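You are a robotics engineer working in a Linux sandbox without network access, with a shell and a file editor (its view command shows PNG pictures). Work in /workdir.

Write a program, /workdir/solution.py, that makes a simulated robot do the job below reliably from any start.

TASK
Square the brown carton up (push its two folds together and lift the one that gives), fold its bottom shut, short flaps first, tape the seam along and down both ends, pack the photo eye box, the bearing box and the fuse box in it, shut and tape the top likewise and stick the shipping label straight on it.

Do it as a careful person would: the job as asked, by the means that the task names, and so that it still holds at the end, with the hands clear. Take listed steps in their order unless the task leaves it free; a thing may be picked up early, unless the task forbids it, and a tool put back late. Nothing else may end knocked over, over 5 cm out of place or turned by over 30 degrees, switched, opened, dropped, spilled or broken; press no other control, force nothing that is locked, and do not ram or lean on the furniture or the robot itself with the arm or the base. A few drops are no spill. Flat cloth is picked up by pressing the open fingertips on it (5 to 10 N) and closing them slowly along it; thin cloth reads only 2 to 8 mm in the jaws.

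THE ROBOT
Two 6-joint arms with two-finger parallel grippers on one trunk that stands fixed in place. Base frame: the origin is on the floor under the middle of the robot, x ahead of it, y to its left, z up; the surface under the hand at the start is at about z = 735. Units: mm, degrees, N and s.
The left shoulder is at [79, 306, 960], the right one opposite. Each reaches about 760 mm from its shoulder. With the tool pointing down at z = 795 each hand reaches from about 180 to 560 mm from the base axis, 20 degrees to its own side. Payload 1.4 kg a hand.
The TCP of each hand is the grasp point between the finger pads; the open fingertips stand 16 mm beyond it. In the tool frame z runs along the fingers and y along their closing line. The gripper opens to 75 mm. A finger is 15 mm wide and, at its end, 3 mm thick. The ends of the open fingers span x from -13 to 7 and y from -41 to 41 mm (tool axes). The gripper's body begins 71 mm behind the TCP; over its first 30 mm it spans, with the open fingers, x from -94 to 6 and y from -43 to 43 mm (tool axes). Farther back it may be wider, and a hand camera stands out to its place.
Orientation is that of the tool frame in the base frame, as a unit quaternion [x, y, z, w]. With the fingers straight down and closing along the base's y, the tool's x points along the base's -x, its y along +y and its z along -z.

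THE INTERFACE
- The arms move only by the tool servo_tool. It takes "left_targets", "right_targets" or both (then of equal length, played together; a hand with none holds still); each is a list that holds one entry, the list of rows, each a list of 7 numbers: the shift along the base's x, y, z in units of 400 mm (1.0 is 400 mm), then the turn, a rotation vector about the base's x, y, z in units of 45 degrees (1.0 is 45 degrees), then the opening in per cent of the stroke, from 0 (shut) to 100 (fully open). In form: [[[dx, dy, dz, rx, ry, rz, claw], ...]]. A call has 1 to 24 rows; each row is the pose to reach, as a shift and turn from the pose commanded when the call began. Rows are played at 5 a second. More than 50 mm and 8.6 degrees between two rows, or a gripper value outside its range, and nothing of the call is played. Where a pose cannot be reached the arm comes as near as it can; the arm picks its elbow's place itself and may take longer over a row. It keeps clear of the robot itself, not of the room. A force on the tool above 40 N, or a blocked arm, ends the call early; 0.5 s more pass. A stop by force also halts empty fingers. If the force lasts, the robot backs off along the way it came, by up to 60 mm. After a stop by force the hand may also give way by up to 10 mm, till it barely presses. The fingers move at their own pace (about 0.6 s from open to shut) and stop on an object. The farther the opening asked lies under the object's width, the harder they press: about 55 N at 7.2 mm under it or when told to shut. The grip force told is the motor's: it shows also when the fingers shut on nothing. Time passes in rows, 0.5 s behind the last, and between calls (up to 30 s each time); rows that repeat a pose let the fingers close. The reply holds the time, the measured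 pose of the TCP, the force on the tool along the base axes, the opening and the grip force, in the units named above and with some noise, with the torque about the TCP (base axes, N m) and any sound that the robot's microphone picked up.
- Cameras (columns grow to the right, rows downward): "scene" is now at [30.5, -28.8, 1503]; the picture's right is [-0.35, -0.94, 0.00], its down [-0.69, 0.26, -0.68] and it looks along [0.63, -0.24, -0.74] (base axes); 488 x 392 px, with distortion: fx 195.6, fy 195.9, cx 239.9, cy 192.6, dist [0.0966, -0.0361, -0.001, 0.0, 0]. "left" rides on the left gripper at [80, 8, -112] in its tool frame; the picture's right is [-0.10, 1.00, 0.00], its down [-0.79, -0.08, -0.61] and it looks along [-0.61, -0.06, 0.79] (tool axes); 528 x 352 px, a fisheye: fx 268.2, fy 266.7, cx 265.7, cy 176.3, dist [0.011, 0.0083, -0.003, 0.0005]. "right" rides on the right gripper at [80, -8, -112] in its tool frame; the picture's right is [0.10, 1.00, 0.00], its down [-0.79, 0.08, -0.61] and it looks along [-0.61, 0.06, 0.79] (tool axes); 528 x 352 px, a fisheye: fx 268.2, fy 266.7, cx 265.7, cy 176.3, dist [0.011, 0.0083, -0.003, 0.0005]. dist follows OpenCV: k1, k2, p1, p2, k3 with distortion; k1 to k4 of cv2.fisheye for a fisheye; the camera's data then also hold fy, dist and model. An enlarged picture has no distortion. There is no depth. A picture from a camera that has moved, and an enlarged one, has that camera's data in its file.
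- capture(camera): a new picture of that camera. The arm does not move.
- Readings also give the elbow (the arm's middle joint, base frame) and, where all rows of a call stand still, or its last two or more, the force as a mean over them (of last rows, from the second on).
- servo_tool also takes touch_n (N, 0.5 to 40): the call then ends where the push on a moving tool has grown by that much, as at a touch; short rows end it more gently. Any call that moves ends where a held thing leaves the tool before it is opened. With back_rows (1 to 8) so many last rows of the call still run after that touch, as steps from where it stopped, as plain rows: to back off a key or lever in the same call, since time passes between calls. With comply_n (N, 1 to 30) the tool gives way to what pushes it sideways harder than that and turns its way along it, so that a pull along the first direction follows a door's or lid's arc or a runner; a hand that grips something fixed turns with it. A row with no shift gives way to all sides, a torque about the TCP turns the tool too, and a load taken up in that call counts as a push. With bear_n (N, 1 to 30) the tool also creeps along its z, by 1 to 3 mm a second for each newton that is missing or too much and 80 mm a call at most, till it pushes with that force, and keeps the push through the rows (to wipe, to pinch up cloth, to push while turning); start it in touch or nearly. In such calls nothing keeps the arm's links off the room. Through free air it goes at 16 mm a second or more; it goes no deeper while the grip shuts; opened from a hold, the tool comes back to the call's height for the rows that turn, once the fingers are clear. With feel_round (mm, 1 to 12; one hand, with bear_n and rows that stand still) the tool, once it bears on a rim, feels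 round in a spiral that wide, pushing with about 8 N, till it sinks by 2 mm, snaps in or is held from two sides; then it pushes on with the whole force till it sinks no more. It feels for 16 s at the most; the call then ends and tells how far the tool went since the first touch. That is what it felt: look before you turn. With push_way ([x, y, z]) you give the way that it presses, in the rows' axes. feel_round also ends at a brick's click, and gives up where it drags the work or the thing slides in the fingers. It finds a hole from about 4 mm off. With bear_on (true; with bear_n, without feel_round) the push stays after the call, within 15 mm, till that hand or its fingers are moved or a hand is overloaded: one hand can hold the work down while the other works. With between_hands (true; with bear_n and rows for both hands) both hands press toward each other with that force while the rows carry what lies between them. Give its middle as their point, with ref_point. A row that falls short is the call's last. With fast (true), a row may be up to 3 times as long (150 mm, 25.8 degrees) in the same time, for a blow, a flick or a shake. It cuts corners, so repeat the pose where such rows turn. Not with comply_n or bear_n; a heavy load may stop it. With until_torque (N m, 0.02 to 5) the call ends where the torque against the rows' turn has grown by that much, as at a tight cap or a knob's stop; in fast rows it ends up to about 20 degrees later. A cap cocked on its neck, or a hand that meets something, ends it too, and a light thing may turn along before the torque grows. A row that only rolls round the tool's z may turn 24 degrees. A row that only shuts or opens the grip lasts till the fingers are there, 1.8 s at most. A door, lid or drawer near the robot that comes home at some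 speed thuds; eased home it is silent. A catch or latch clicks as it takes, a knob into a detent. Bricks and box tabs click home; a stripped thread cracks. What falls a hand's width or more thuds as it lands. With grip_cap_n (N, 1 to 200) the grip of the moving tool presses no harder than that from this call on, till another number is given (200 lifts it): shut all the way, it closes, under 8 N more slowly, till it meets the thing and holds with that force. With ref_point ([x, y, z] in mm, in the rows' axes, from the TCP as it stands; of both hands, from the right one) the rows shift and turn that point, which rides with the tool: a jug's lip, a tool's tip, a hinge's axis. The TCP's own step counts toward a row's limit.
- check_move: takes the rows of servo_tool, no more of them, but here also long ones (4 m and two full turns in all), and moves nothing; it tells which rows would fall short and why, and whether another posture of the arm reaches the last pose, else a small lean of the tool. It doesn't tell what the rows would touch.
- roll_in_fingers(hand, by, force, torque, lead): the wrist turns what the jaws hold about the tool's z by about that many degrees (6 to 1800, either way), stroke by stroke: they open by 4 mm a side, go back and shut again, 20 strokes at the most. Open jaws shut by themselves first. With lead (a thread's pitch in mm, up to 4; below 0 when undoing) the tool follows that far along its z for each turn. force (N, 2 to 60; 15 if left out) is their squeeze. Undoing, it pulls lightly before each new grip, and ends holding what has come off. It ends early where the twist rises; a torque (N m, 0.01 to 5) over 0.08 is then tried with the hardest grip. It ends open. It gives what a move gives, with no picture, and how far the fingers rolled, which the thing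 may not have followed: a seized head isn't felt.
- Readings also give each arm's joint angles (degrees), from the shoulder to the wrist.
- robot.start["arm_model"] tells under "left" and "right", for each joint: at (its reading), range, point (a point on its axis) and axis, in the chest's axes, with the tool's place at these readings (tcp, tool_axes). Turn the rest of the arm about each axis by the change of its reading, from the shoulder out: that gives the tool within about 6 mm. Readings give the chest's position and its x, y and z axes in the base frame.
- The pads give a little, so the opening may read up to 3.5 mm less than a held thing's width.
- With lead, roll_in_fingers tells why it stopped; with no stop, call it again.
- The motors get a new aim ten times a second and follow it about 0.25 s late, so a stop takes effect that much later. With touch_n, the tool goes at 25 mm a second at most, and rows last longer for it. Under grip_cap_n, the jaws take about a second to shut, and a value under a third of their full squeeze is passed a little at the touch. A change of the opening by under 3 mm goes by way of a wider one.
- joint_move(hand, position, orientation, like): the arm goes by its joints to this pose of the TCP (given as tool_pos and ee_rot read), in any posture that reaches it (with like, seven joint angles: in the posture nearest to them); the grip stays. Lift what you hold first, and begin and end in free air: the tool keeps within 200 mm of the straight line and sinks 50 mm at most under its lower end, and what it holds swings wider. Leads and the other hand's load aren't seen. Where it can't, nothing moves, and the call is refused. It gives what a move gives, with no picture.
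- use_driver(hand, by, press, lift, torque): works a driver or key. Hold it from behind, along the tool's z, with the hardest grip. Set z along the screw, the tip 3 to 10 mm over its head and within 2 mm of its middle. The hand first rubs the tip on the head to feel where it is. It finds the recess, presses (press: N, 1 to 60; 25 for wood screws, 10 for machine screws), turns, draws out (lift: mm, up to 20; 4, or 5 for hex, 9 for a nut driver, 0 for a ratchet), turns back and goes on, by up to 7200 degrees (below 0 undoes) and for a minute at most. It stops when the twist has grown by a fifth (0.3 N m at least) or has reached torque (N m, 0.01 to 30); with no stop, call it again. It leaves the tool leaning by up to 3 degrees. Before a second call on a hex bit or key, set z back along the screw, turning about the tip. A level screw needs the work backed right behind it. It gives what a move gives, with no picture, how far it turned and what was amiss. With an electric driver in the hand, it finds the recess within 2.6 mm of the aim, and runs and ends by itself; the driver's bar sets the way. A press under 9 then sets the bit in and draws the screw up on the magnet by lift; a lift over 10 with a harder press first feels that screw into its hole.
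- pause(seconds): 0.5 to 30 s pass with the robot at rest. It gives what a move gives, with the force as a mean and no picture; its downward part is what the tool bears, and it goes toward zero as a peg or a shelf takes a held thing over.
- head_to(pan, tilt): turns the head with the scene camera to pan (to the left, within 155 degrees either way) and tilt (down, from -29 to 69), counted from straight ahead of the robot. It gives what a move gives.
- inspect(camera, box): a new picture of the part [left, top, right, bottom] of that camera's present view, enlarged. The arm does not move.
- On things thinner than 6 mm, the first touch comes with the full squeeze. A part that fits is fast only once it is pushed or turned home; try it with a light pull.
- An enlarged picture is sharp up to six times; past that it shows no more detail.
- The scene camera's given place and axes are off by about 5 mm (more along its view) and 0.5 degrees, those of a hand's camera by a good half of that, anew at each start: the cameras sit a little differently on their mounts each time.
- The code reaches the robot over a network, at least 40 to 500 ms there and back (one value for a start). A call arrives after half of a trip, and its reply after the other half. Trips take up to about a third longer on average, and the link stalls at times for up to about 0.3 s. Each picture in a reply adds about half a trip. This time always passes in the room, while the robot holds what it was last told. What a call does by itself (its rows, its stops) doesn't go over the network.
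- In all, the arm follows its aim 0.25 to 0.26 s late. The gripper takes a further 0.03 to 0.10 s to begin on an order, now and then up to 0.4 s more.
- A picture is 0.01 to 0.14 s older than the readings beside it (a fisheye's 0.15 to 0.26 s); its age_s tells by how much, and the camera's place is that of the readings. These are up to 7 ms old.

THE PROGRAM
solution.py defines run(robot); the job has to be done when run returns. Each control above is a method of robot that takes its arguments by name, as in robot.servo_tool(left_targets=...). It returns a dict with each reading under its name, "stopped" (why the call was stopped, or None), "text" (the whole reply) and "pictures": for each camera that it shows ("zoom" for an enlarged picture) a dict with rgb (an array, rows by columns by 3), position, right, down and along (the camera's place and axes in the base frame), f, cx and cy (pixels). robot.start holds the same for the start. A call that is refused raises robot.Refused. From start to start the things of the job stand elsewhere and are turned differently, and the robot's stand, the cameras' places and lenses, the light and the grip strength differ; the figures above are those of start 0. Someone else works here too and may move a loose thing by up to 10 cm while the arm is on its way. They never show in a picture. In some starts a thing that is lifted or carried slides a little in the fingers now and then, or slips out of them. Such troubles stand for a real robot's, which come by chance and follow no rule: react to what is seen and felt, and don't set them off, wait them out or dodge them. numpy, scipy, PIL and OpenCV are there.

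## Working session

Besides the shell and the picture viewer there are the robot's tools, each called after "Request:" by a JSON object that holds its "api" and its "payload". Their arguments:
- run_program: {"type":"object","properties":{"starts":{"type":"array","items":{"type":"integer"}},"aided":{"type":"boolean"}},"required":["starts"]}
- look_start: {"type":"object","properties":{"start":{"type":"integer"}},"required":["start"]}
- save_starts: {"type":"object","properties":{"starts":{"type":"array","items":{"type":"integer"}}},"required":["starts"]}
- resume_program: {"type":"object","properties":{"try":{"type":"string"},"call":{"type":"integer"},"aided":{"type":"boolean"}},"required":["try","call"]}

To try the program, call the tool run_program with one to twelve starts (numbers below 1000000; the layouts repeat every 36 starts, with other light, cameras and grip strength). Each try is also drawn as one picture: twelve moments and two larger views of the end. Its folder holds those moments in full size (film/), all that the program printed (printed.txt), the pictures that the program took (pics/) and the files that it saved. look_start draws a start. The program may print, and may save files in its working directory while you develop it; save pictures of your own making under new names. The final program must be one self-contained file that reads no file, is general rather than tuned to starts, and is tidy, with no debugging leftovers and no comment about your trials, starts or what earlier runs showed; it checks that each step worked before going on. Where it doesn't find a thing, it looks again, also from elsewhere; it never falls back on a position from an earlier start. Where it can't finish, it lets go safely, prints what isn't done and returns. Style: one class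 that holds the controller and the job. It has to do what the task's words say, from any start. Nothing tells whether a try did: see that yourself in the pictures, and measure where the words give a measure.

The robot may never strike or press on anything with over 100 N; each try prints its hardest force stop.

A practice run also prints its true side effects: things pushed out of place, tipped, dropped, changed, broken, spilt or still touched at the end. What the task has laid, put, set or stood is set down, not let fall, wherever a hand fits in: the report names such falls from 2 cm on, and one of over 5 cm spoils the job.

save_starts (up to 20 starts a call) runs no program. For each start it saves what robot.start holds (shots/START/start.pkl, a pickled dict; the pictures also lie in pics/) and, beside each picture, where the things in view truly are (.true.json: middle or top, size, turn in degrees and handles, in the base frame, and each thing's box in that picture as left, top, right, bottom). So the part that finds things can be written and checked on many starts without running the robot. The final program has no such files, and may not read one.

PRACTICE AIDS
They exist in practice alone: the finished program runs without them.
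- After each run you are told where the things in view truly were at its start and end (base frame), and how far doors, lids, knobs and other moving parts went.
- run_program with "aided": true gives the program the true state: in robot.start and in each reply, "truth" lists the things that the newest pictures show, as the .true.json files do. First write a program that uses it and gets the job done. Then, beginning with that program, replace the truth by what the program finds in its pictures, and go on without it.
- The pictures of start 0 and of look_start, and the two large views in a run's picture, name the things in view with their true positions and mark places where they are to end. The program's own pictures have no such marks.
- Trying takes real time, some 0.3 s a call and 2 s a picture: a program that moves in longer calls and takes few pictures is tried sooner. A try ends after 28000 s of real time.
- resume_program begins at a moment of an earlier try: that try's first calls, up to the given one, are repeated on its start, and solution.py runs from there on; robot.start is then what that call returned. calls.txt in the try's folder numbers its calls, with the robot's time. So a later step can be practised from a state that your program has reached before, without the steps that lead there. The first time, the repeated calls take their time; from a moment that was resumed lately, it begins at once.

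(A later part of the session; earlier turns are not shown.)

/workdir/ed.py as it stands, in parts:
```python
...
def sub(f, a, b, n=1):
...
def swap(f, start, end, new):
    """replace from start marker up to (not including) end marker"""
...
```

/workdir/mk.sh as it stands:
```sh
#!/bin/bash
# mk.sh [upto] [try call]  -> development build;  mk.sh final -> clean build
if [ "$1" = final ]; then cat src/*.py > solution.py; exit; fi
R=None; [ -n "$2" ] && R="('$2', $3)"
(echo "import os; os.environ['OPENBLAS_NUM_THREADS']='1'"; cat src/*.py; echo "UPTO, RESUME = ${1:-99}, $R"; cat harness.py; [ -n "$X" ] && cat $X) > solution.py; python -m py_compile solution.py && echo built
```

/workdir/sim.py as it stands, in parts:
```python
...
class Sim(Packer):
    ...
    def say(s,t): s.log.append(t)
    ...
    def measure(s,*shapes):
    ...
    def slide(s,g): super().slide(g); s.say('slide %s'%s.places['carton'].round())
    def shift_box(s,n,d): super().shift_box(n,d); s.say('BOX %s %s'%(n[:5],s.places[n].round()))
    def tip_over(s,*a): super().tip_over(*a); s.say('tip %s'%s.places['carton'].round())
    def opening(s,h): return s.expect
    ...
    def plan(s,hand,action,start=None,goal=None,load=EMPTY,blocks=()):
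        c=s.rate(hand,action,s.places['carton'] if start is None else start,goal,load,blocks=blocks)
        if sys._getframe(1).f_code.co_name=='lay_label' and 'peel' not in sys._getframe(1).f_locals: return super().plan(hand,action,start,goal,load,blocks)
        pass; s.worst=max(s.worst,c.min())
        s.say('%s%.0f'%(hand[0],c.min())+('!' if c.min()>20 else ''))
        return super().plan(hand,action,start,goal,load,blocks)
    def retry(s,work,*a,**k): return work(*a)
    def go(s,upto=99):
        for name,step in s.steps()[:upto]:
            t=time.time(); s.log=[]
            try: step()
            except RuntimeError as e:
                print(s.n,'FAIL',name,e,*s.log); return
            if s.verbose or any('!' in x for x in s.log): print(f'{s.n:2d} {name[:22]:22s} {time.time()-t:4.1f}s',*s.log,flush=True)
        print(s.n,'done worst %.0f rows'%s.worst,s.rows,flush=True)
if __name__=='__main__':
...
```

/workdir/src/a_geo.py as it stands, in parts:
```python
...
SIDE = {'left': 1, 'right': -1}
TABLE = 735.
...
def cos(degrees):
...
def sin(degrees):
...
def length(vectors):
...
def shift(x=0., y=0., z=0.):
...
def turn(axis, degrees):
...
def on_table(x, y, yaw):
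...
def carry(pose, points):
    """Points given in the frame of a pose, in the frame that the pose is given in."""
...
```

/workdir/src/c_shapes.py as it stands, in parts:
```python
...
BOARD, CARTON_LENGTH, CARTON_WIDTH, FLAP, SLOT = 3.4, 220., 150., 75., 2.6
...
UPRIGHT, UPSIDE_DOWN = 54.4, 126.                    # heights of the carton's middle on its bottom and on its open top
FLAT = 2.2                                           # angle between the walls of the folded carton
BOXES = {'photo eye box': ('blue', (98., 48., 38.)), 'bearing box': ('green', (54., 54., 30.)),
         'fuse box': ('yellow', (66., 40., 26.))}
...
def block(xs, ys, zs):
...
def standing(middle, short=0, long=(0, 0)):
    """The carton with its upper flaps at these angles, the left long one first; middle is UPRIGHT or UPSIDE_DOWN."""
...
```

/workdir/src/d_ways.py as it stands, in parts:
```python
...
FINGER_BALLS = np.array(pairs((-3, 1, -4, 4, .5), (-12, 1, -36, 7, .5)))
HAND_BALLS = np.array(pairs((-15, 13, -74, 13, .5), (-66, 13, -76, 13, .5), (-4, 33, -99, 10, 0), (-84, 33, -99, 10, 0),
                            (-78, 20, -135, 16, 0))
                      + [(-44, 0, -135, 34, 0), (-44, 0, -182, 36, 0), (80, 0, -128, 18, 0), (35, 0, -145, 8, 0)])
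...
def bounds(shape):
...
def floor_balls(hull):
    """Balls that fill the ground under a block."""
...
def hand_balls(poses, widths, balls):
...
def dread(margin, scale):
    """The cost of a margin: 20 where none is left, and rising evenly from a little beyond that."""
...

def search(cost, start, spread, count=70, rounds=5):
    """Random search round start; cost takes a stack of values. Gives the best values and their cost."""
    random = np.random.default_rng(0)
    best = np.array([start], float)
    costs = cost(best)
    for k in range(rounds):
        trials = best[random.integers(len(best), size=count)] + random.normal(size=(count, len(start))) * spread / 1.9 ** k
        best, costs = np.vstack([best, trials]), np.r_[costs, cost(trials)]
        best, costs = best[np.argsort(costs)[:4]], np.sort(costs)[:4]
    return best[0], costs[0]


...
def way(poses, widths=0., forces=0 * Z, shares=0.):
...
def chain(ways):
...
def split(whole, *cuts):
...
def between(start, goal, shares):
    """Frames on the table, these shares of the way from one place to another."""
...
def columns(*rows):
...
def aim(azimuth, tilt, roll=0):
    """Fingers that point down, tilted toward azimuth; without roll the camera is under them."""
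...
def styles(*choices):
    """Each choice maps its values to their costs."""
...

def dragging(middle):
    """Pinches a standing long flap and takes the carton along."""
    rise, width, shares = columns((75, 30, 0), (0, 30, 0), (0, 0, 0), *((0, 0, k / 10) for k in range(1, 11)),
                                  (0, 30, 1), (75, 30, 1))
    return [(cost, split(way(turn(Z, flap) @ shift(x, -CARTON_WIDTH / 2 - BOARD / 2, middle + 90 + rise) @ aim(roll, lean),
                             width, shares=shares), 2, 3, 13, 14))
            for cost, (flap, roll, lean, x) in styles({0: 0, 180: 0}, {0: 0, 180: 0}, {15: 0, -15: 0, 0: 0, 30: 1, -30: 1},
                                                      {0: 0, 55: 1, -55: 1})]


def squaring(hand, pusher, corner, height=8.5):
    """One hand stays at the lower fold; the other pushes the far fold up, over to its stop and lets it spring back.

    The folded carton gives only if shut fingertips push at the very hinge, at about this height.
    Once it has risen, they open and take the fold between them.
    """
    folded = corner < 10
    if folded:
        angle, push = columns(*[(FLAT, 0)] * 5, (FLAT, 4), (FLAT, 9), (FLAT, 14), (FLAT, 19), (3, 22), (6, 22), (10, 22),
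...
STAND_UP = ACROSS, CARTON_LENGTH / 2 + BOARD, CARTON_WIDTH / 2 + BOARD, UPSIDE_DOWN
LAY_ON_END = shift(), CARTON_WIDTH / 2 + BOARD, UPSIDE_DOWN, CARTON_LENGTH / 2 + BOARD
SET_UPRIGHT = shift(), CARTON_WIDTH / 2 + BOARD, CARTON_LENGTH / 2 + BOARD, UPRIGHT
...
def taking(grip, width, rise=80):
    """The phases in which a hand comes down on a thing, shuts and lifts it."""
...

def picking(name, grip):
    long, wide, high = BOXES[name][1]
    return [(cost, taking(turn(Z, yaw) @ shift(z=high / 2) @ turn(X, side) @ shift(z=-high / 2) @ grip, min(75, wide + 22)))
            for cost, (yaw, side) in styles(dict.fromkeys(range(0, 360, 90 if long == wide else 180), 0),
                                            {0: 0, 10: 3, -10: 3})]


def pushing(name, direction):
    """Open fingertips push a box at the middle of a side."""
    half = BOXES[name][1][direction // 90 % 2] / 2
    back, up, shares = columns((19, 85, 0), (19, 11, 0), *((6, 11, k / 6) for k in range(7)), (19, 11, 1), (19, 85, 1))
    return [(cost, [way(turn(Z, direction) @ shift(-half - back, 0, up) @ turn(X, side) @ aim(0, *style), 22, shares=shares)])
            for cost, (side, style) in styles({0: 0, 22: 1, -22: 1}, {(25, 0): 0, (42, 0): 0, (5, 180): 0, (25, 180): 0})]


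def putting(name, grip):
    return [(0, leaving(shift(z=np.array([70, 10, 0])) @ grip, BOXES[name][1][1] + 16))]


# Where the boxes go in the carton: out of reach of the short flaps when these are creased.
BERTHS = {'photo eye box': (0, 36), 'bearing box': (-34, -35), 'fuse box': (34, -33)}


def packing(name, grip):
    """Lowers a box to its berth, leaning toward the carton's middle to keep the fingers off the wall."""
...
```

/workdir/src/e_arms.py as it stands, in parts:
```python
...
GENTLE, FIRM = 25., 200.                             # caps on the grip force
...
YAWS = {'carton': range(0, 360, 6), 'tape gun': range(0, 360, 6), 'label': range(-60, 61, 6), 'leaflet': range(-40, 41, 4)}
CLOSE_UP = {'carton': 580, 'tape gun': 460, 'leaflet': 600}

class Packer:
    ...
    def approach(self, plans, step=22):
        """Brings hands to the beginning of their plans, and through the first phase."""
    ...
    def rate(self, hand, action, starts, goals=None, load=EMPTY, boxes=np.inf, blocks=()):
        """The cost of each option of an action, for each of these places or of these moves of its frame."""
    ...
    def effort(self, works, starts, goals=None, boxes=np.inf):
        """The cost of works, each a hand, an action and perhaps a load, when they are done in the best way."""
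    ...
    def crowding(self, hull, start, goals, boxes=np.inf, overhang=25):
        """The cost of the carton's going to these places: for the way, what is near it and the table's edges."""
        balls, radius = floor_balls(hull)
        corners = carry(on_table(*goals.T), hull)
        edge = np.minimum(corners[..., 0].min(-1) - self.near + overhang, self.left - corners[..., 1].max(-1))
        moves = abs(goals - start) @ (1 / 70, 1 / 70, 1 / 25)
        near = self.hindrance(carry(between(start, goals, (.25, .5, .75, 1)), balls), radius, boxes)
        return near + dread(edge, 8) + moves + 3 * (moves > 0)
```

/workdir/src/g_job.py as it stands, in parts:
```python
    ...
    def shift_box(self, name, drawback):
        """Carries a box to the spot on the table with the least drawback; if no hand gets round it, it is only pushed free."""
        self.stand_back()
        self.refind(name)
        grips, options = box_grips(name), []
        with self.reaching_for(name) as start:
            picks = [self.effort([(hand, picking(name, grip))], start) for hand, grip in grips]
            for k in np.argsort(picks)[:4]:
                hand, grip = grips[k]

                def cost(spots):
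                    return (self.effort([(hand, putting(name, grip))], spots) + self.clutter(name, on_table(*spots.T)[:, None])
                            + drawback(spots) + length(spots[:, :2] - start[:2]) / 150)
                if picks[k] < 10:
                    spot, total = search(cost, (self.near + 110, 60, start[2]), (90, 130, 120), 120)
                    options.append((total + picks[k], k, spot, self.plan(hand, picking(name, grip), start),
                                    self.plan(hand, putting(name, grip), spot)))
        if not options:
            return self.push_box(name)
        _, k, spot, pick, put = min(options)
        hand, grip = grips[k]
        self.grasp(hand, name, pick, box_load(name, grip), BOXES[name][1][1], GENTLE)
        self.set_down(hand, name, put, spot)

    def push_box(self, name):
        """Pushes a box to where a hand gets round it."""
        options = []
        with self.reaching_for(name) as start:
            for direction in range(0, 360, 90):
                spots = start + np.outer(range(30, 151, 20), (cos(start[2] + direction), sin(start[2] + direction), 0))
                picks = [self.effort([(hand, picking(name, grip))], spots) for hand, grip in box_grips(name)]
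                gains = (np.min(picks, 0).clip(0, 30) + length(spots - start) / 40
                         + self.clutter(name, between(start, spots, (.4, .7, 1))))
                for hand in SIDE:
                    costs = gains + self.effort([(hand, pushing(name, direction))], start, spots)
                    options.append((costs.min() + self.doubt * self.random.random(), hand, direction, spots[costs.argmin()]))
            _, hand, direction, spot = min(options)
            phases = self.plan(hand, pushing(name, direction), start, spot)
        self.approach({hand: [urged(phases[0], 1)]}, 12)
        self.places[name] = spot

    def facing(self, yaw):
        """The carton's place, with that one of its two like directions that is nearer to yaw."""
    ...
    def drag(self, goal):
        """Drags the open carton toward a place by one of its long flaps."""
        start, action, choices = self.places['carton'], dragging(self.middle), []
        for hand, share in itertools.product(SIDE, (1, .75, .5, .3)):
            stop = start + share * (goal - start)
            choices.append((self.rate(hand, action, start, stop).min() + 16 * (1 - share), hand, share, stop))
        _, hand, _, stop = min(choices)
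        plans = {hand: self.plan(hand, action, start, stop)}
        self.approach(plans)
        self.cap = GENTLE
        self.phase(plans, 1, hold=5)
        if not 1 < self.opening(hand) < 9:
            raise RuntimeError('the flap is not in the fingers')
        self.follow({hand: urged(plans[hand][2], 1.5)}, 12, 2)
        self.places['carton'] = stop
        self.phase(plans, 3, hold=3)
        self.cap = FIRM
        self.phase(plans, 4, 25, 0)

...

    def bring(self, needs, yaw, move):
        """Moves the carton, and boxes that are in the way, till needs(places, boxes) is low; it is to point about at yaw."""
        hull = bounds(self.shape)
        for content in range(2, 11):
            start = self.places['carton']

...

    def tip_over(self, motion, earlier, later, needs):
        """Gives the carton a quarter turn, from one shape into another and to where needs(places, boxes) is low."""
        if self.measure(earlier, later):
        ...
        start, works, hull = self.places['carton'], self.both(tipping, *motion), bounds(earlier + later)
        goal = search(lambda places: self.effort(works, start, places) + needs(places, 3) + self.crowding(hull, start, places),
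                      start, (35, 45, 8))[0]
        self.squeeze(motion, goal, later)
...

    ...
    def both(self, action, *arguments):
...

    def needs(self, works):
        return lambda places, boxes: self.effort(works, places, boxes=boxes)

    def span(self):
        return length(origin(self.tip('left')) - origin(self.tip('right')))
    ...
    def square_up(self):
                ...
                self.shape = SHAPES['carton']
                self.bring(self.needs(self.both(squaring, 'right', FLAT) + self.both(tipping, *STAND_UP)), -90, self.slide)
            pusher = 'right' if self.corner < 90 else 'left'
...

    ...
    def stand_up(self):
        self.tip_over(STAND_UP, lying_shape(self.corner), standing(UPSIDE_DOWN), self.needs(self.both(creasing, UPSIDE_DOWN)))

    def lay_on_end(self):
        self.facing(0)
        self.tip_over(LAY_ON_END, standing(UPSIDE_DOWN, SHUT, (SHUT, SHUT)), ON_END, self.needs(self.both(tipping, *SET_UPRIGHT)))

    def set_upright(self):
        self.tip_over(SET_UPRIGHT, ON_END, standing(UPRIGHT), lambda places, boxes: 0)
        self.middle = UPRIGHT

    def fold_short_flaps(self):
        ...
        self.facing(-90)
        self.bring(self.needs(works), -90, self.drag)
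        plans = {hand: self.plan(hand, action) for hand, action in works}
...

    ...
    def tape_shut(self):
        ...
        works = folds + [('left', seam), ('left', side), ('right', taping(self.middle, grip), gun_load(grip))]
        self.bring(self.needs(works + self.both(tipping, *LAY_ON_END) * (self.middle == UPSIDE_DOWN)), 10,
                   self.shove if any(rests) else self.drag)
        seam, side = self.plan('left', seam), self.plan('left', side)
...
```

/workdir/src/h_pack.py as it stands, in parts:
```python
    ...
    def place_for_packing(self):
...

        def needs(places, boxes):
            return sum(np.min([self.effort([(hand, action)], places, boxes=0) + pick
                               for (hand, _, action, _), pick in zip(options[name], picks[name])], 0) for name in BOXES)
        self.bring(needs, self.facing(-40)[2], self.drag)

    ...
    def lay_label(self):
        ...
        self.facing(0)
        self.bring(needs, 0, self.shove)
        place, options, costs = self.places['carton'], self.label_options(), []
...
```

```bash
cd /workdir && cat > e3.py <<'EOF'
from ed import *
swap('d','def picking','def putting','''def picking(name, grip):
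    """The hand may come askew, where it does not reach otherwise: the box turns as the fingers shut."""
    long, wide, high = BOXES[name][1]
    action = []
    for cost, (yaw, skew, side) in styles(dict.fromkeys(range(0, 360, 90 if long == wide else 180), 0),
                                          {0: 0, 20: 4, -20: 4}, {0: 0, 10: 3, -10: 3}):
        pose = turn(Z, yaw + skew) @ shift(z=high / 2) @ turn(X, side) @ shift(z=-high / 2) @ grip
        action.append((cost, taking(pose, min(75, wide + 22 + abs(skew) / 2))))
    return action


def pushing(name, direction):
    """Open fingertips push a box at the middle of a side, or reach over it and pull."""
    half, high = BOXES[name][1][direction // 90 % 2] / 2, BOXES[name][1][2]
    back, up, shares = columns((19, 85, 0), (19, 11, 0), *((6, 11, k / 6) for k in range(7)), (19, 11, 1), (19, 85, 1))
    action = []
    for cost, (side, (tilt, roll)) in styles({0: 0, 22: 1, -22: 1},
                                             {(25, 0): 0, (42, 0): 0, (5, 180): 0, (25, 180): 0, (-18, 180): 1, (-35, 180): 3}):
        x = -half - back + (high - 11) * min(0, sin(tilt) / cos(tilt))
        action.append((cost, [way(turn(Z, direction) @ shift(x, 0, up) @ turn(X, side) @ aim(0, tilt, roll), 22, shares=shares)]))
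    return action


''')
sub('e',"CLOSE_UP =","HANDY = np.array([380., 150])                        # where a box is easily reached and out of the way\nCLOSE_UP =")
sub('g',"+ drawback(spots) + length(spots[:, :2] - start[:2]) / 150)","+ drawback(spots) + length(spots[:, :2] - HANDY) / 100)")
sub('g',"search(cost, (self.near + 110, 60, start[2]), (90, 130, 120), 120)","search(cost, (self.near + 110, 100, start[2]), (90, 130, 120), 120)")
sub('g',"                if picks[k] < 10:","                if picks[k] < 12:")
sub('g',"""                gains = (np.min(picks, 0).clip(0, 30) + length(spots - start) / 40
""","""                gains = (np.min(picks, 0).clip(0, 30) + length(spots - start) / 40 + length(spots[:, :2] - HANDY) / 40
""")
swap('g','    def bring(self','    def tip_over','''    def bring(self, works, yaw, move, wishes=lambda places: 0):
        """Moves the carton, and boxes that are in the way, till works cost little; it is to point about at yaw."""
        hull = bounds(self.shape)
        for content in range(2, 11):
            start = self.places['carton']

            def cost(places, boxes=3):
                return (self.effort(works, places, boxes=boxes) + wishes(places) + self.crowding(hull, start, places, boxes)
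                        + dread(50 - abs(places[:, 2] - yaw), 3))
            goal, least = search(cost, (*start[:2], yaw), (60, 70, 14))
            if cost(start[None])[0] < least + content:
                goal = start
            total, blame = cost(goal[None], np.inf)[0], {}
            for name in set(BOXES) & set(self.places):
                place = self.places.pop(name)
                blame[name], self.places[name] = total - cost(goal[None], np.inf)[0], place
            if max([0, *blame.values()]) > 4 + content:
                self.retry(self.shift_box, max(blame, key=blame.get), self.intrusion(works, hull, start, goal))
            elif goal is start:
                return
            else:
                move(goal)
            self.measure()

    def intrusion(self, works, hull, start, goal):
        """The drawback of a box at any spots, for the carton's way to goal and for the hands at their works there."""
        floor, radius = floor_balls(hull)
        balls = [(middle, radius) for middle in carry(between(start, goal, (.5, .75, 1)), floor).reshape(-1, 3)]
        for hand, action, *load in works:
            whole = chain(action[self.rate(hand, action, goal, None, *load, boxes=0).argmin()][1])
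            for middles in hand_balls(on_table(*goal) @ whole.poses, whole.widths, np.vstack([FINGER_BALLS, HAND_BALLS])):
                balls += zip(middles, np.r_[FINGER_BALLS[:, 3], HAND_BALLS[:, 3]])
        low = np.array([(*middle[:2], radius) for middle, radius in balls if middle[2] - radius < TABLE + 60])
        return lambda spots: dread((length(spots[:, None, :2] - low[:, :2]) - low[:, 2]).min(1) - 55, 20)

''')
sub('g','''    def tip_over(self, motion, earlier, later, needs):
        """Gives the carton a quarter turn, from one shape into another and to where needs(places, boxes) is low."""''','''    def tip_over(self, motion, earlier, later, next_works):
        """Gives the carton a quarter turn, from one shape into another and to where the next works cost little."""''')
sub('g','''        goal = search(lambda places: self.effort(works, start, places) + needs(places, 3) + self.crowding(hull, start, places),
                      start, (35, 45, 8))[0]''','''        goal = search(lambda places: self.effort(works, start, places) + self.effort(next_works, places, boxes=3)
                      + self.crowding(hull, start, places), start, (35, 45, 8))[0]''')
sub('g','''    def needs(self, works):
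        return lambda places, boxes: self.effort(works, places, boxes=boxes)

''','')
sub('g',"self.bring(self.needs(self.both(squaring, 'right', FLAT) + self.both(tipping, *STAND_UP)), -90, self.slide)","self.bring(self.both(squaring, 'right', FLAT) + self.both(tipping, *STAND_UP), -90, self.slide)")
sub('g',"self.needs(self.both(creasing, UPSIDE_DOWN))","self.both(creasing, UPSIDE_DOWN)")
sub('g',"self.needs(self.both(tipping, *SET_UPRIGHT))","self.both(tipping, *SET_UPRIGHT)")
sub('g',"standing(UPRIGHT), lambda places, boxes: 0)","standing(UPRIGHT), [])")
sub('g',"self.bring(self.needs(works), -90, self.drag)","self.bring(works, -90, self.drag)")
sub('g',"""        self.bring(self.needs(works + self.both(tipping, *LAY_ON_END) * (self.middle == UPSIDE_DOWN)), 10,
                   self.shove if any(rests) else self.drag)""","""        works += self.both(tipping, *LAY_ON_END) * (self.middle == UPSIDE_DOWN)
        self.bring(works, 10, self.shove if any(rests) else self.drag)""")
sub('h',"        def needs(places, boxes):\n            return sum","        def wishes(places):\n            return sum")
sub('h',"self.bring(needs, self.facing(-40)[2], self.drag)","self.bring([], self.facing(-40)[2], self.drag, wishes)")
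sub('h',"        def needs(places, boxes):\n            pins","        def wishes(places):\n            pins")
sub('h',"self.bring(needs, 0, self.shove)","self.bring([], 0, self.shove, wishes)")
sub('sim.py',"def shift_box(s,n,d): super().shift_box(n,d); s.say(","def shift_box(s,n,d): k=len(s.log); super().shift_box(n,d); s.log[k:]=[x for x in s.log[k:] if 'PUSH' in x]; s.say(")
sub('sim.py',"if s.verbose or any('!' in x for x in s.log)","if s.verbose or any('!' in x or 'PUSH' in x for x in s.log) or sum('BOX' in x for x in s.log)>2")
sub('sim.py',"pass; s.worst=max(s.worst,c.min())","if sys._getframe(1).f_code.co_name!='shift_box' and c.min()>s.worst: s.worst=c.min(); s.where=s.stepname")
sub('sim.py',"t=time.time(); s.log=[]","t=time.time(); s.log=[]; s.stepname=name")
sub('sim.py',"print(s.n,'done worst %.0f rows'%s.worst,s.rows,flush=True)","print(s.n,'done worst %.0f'%s.worst,s.where[:22],'rows',s.rows,flush=True)")
EOF
python e3.py; (python sim.py "[4,1,8,26,34]" 0 > /tmp/s1.txt 2>&1 &  python sim.py "[11,19,12,32,6]" 0 > /tmp/s2.txt 2>&1; wait); sleep 5; cut -c1-250 /tmp/s1.txt /tmp/s2.txt
```

```text
4 FAIL fold the long flaps and tape the seam of the bottom the left hand has no way there r7 l4 drag [495. -85. -66.] l154!
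1 done worst 4 fold the long flaps an rows 1282
8 done worst 8 fold the long flaps an rows 1278
26 done worst 13 square the carton up rows 1415
34 square the carton up   25.6s BOX fuse  [674. 233.  -7.] BOX beari [432. 211. -76.] BOX photo [708. 141.  -9.] l1 r0 slide [510. -26. -88.] l2 r5
34 FAIL fold the long flaps and tape the seam of the bottom the left hand has no way there r0 l3 drag [504. -68. -65.] l154!
11 done worst 5 fold the long flaps an rows 1340
19 square the carton up   38.7s PUSH fuse  [-2. 90.  0.] BOX fuse  [508. 137.  91.] BOX fuse  [403. 281.  66.] l1 r1 slide [ 471. -210.  -27.] l1 r1 slide [ 467. -155.  -67.] l0 r0 slide [ 460. -128.  -96.] l8 r14
19 done worst 14 square the carton up rows 1402
12 done worst 4 fold the long flaps an rows 1327
32 make room               1.3s BOX photo [381. 159. -99.] BOX beari [476. 171. -12.] BOX fuse  [300. 191.  48.]
32 done worst 5 fold the long flaps an rows 1464
6 done worst 11 fold the long flaps an rows 1327
```

```bash
cd /workdir && cat > e4.py <<'EOF'
from ed import *
swap('d','def dragging','def squaring','''def dragging(middle):
    """Pinches a standing long flap and takes the carton along."""
    rise, width, shares = columns((60, 30, 0), (0, 30, 0), (0, 0, 0), *((0, 0, k / 10) for k in range(1, 11)),
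                                  (0, 30, 1), (60, 30, 1))
    action = []
    for cost, (flap, roll, lean, x) in styles({0: 0, 180: 0}, {0: 0, 180: 0}, {15: 0, -15: 0, 0: 0, 30: 1, -30: 1, 42: 3, -42: 3},
                                              {0: 0, 55: 1, -55: 1}):
        poses = turn(Z, flap) @ shift(x, -CARTON_WIDTH / 2 - BOARD / 2, middle + 92 + rise) @ aim(roll, lean)
        action.append((cost, split(way(poses, width, shares=shares), 2, 3, 13, 14)))
    return action


''')
swap('g',"        start, action, choices = self.places['carton'], dragging","        self.approach(plans)\n        self.cap = GENTLE",'''        start, action = self.places['carton'], dragging(self.middle)
        stops = np.vstack([goal, *(start + share * (goal - start) + block((0, -30), (0, -45, 45), [0]) for share in (.75, .5, .3))])
        costs = np.array([self.effort([(hand, action)], start, stops) for hand in SIDE])
        costs += self.crowding(bounds(self.shape), start, stops) + 16 * labour(goal - stops) / labour(goal - start)
        side, k = np.unravel_index(costs.argmin(), costs.shape)
        hand, stop = [*SIDE][side], stops[k]
        plans = {hand: self.plan(hand, action, start, stop)}
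''')
sub('e',"moves = abs(goals - start) @ (1 / 70, 1 / 70, 1 / 25)","moves = labour(goals - start)")
sub('d','def search(cost','''def labour(moves):
    """The cost of the carton's moves."""
    return abs(moves) @ (1 / 70, 1 / 70, 1 / 25)


def search(cost''')
EOF
python e4.py; (python sim.py "[4,7,10,13,18]" 0 > /tmp/s1.txt 2>&1 &  python sim.py "[34,29,23,31,24]" 0 > /tmp/s2.txt 2>&1; wait); sleep 5; cut -c1-250 /tmp/s1.txt /tmp/s2.txt
```

```text
4 done worst 14 fold the long flaps an rows 1673
7 done worst 5 square the carton up rows 1327
10 done worst 4 fold the long flaps an rows 1216
13 done worst 3 fold the long flaps an rows 1216
18 done worst 8 pack the fuse box rows 1451
34 square the carton up   28.5s BOX fuse  [674. 233.  -7.] BOX beari [432. 211. -76.] BOX photo [708. 141.  -9.] l1 r0 slide [510. -26. -88.] l2 r5
34 done worst 10 fold the long flaps an rows 1735
29 done worst 10 square the carton up rows 1451
23 done worst 8 pack the photo eye box rows 1385
31 done worst 4 fold the long flaps an rows 1265
24 done worst 4 pack the photo eye box rows 1278
```

```bash
cd /workdir && ./mk.sh
```

```text
built
```

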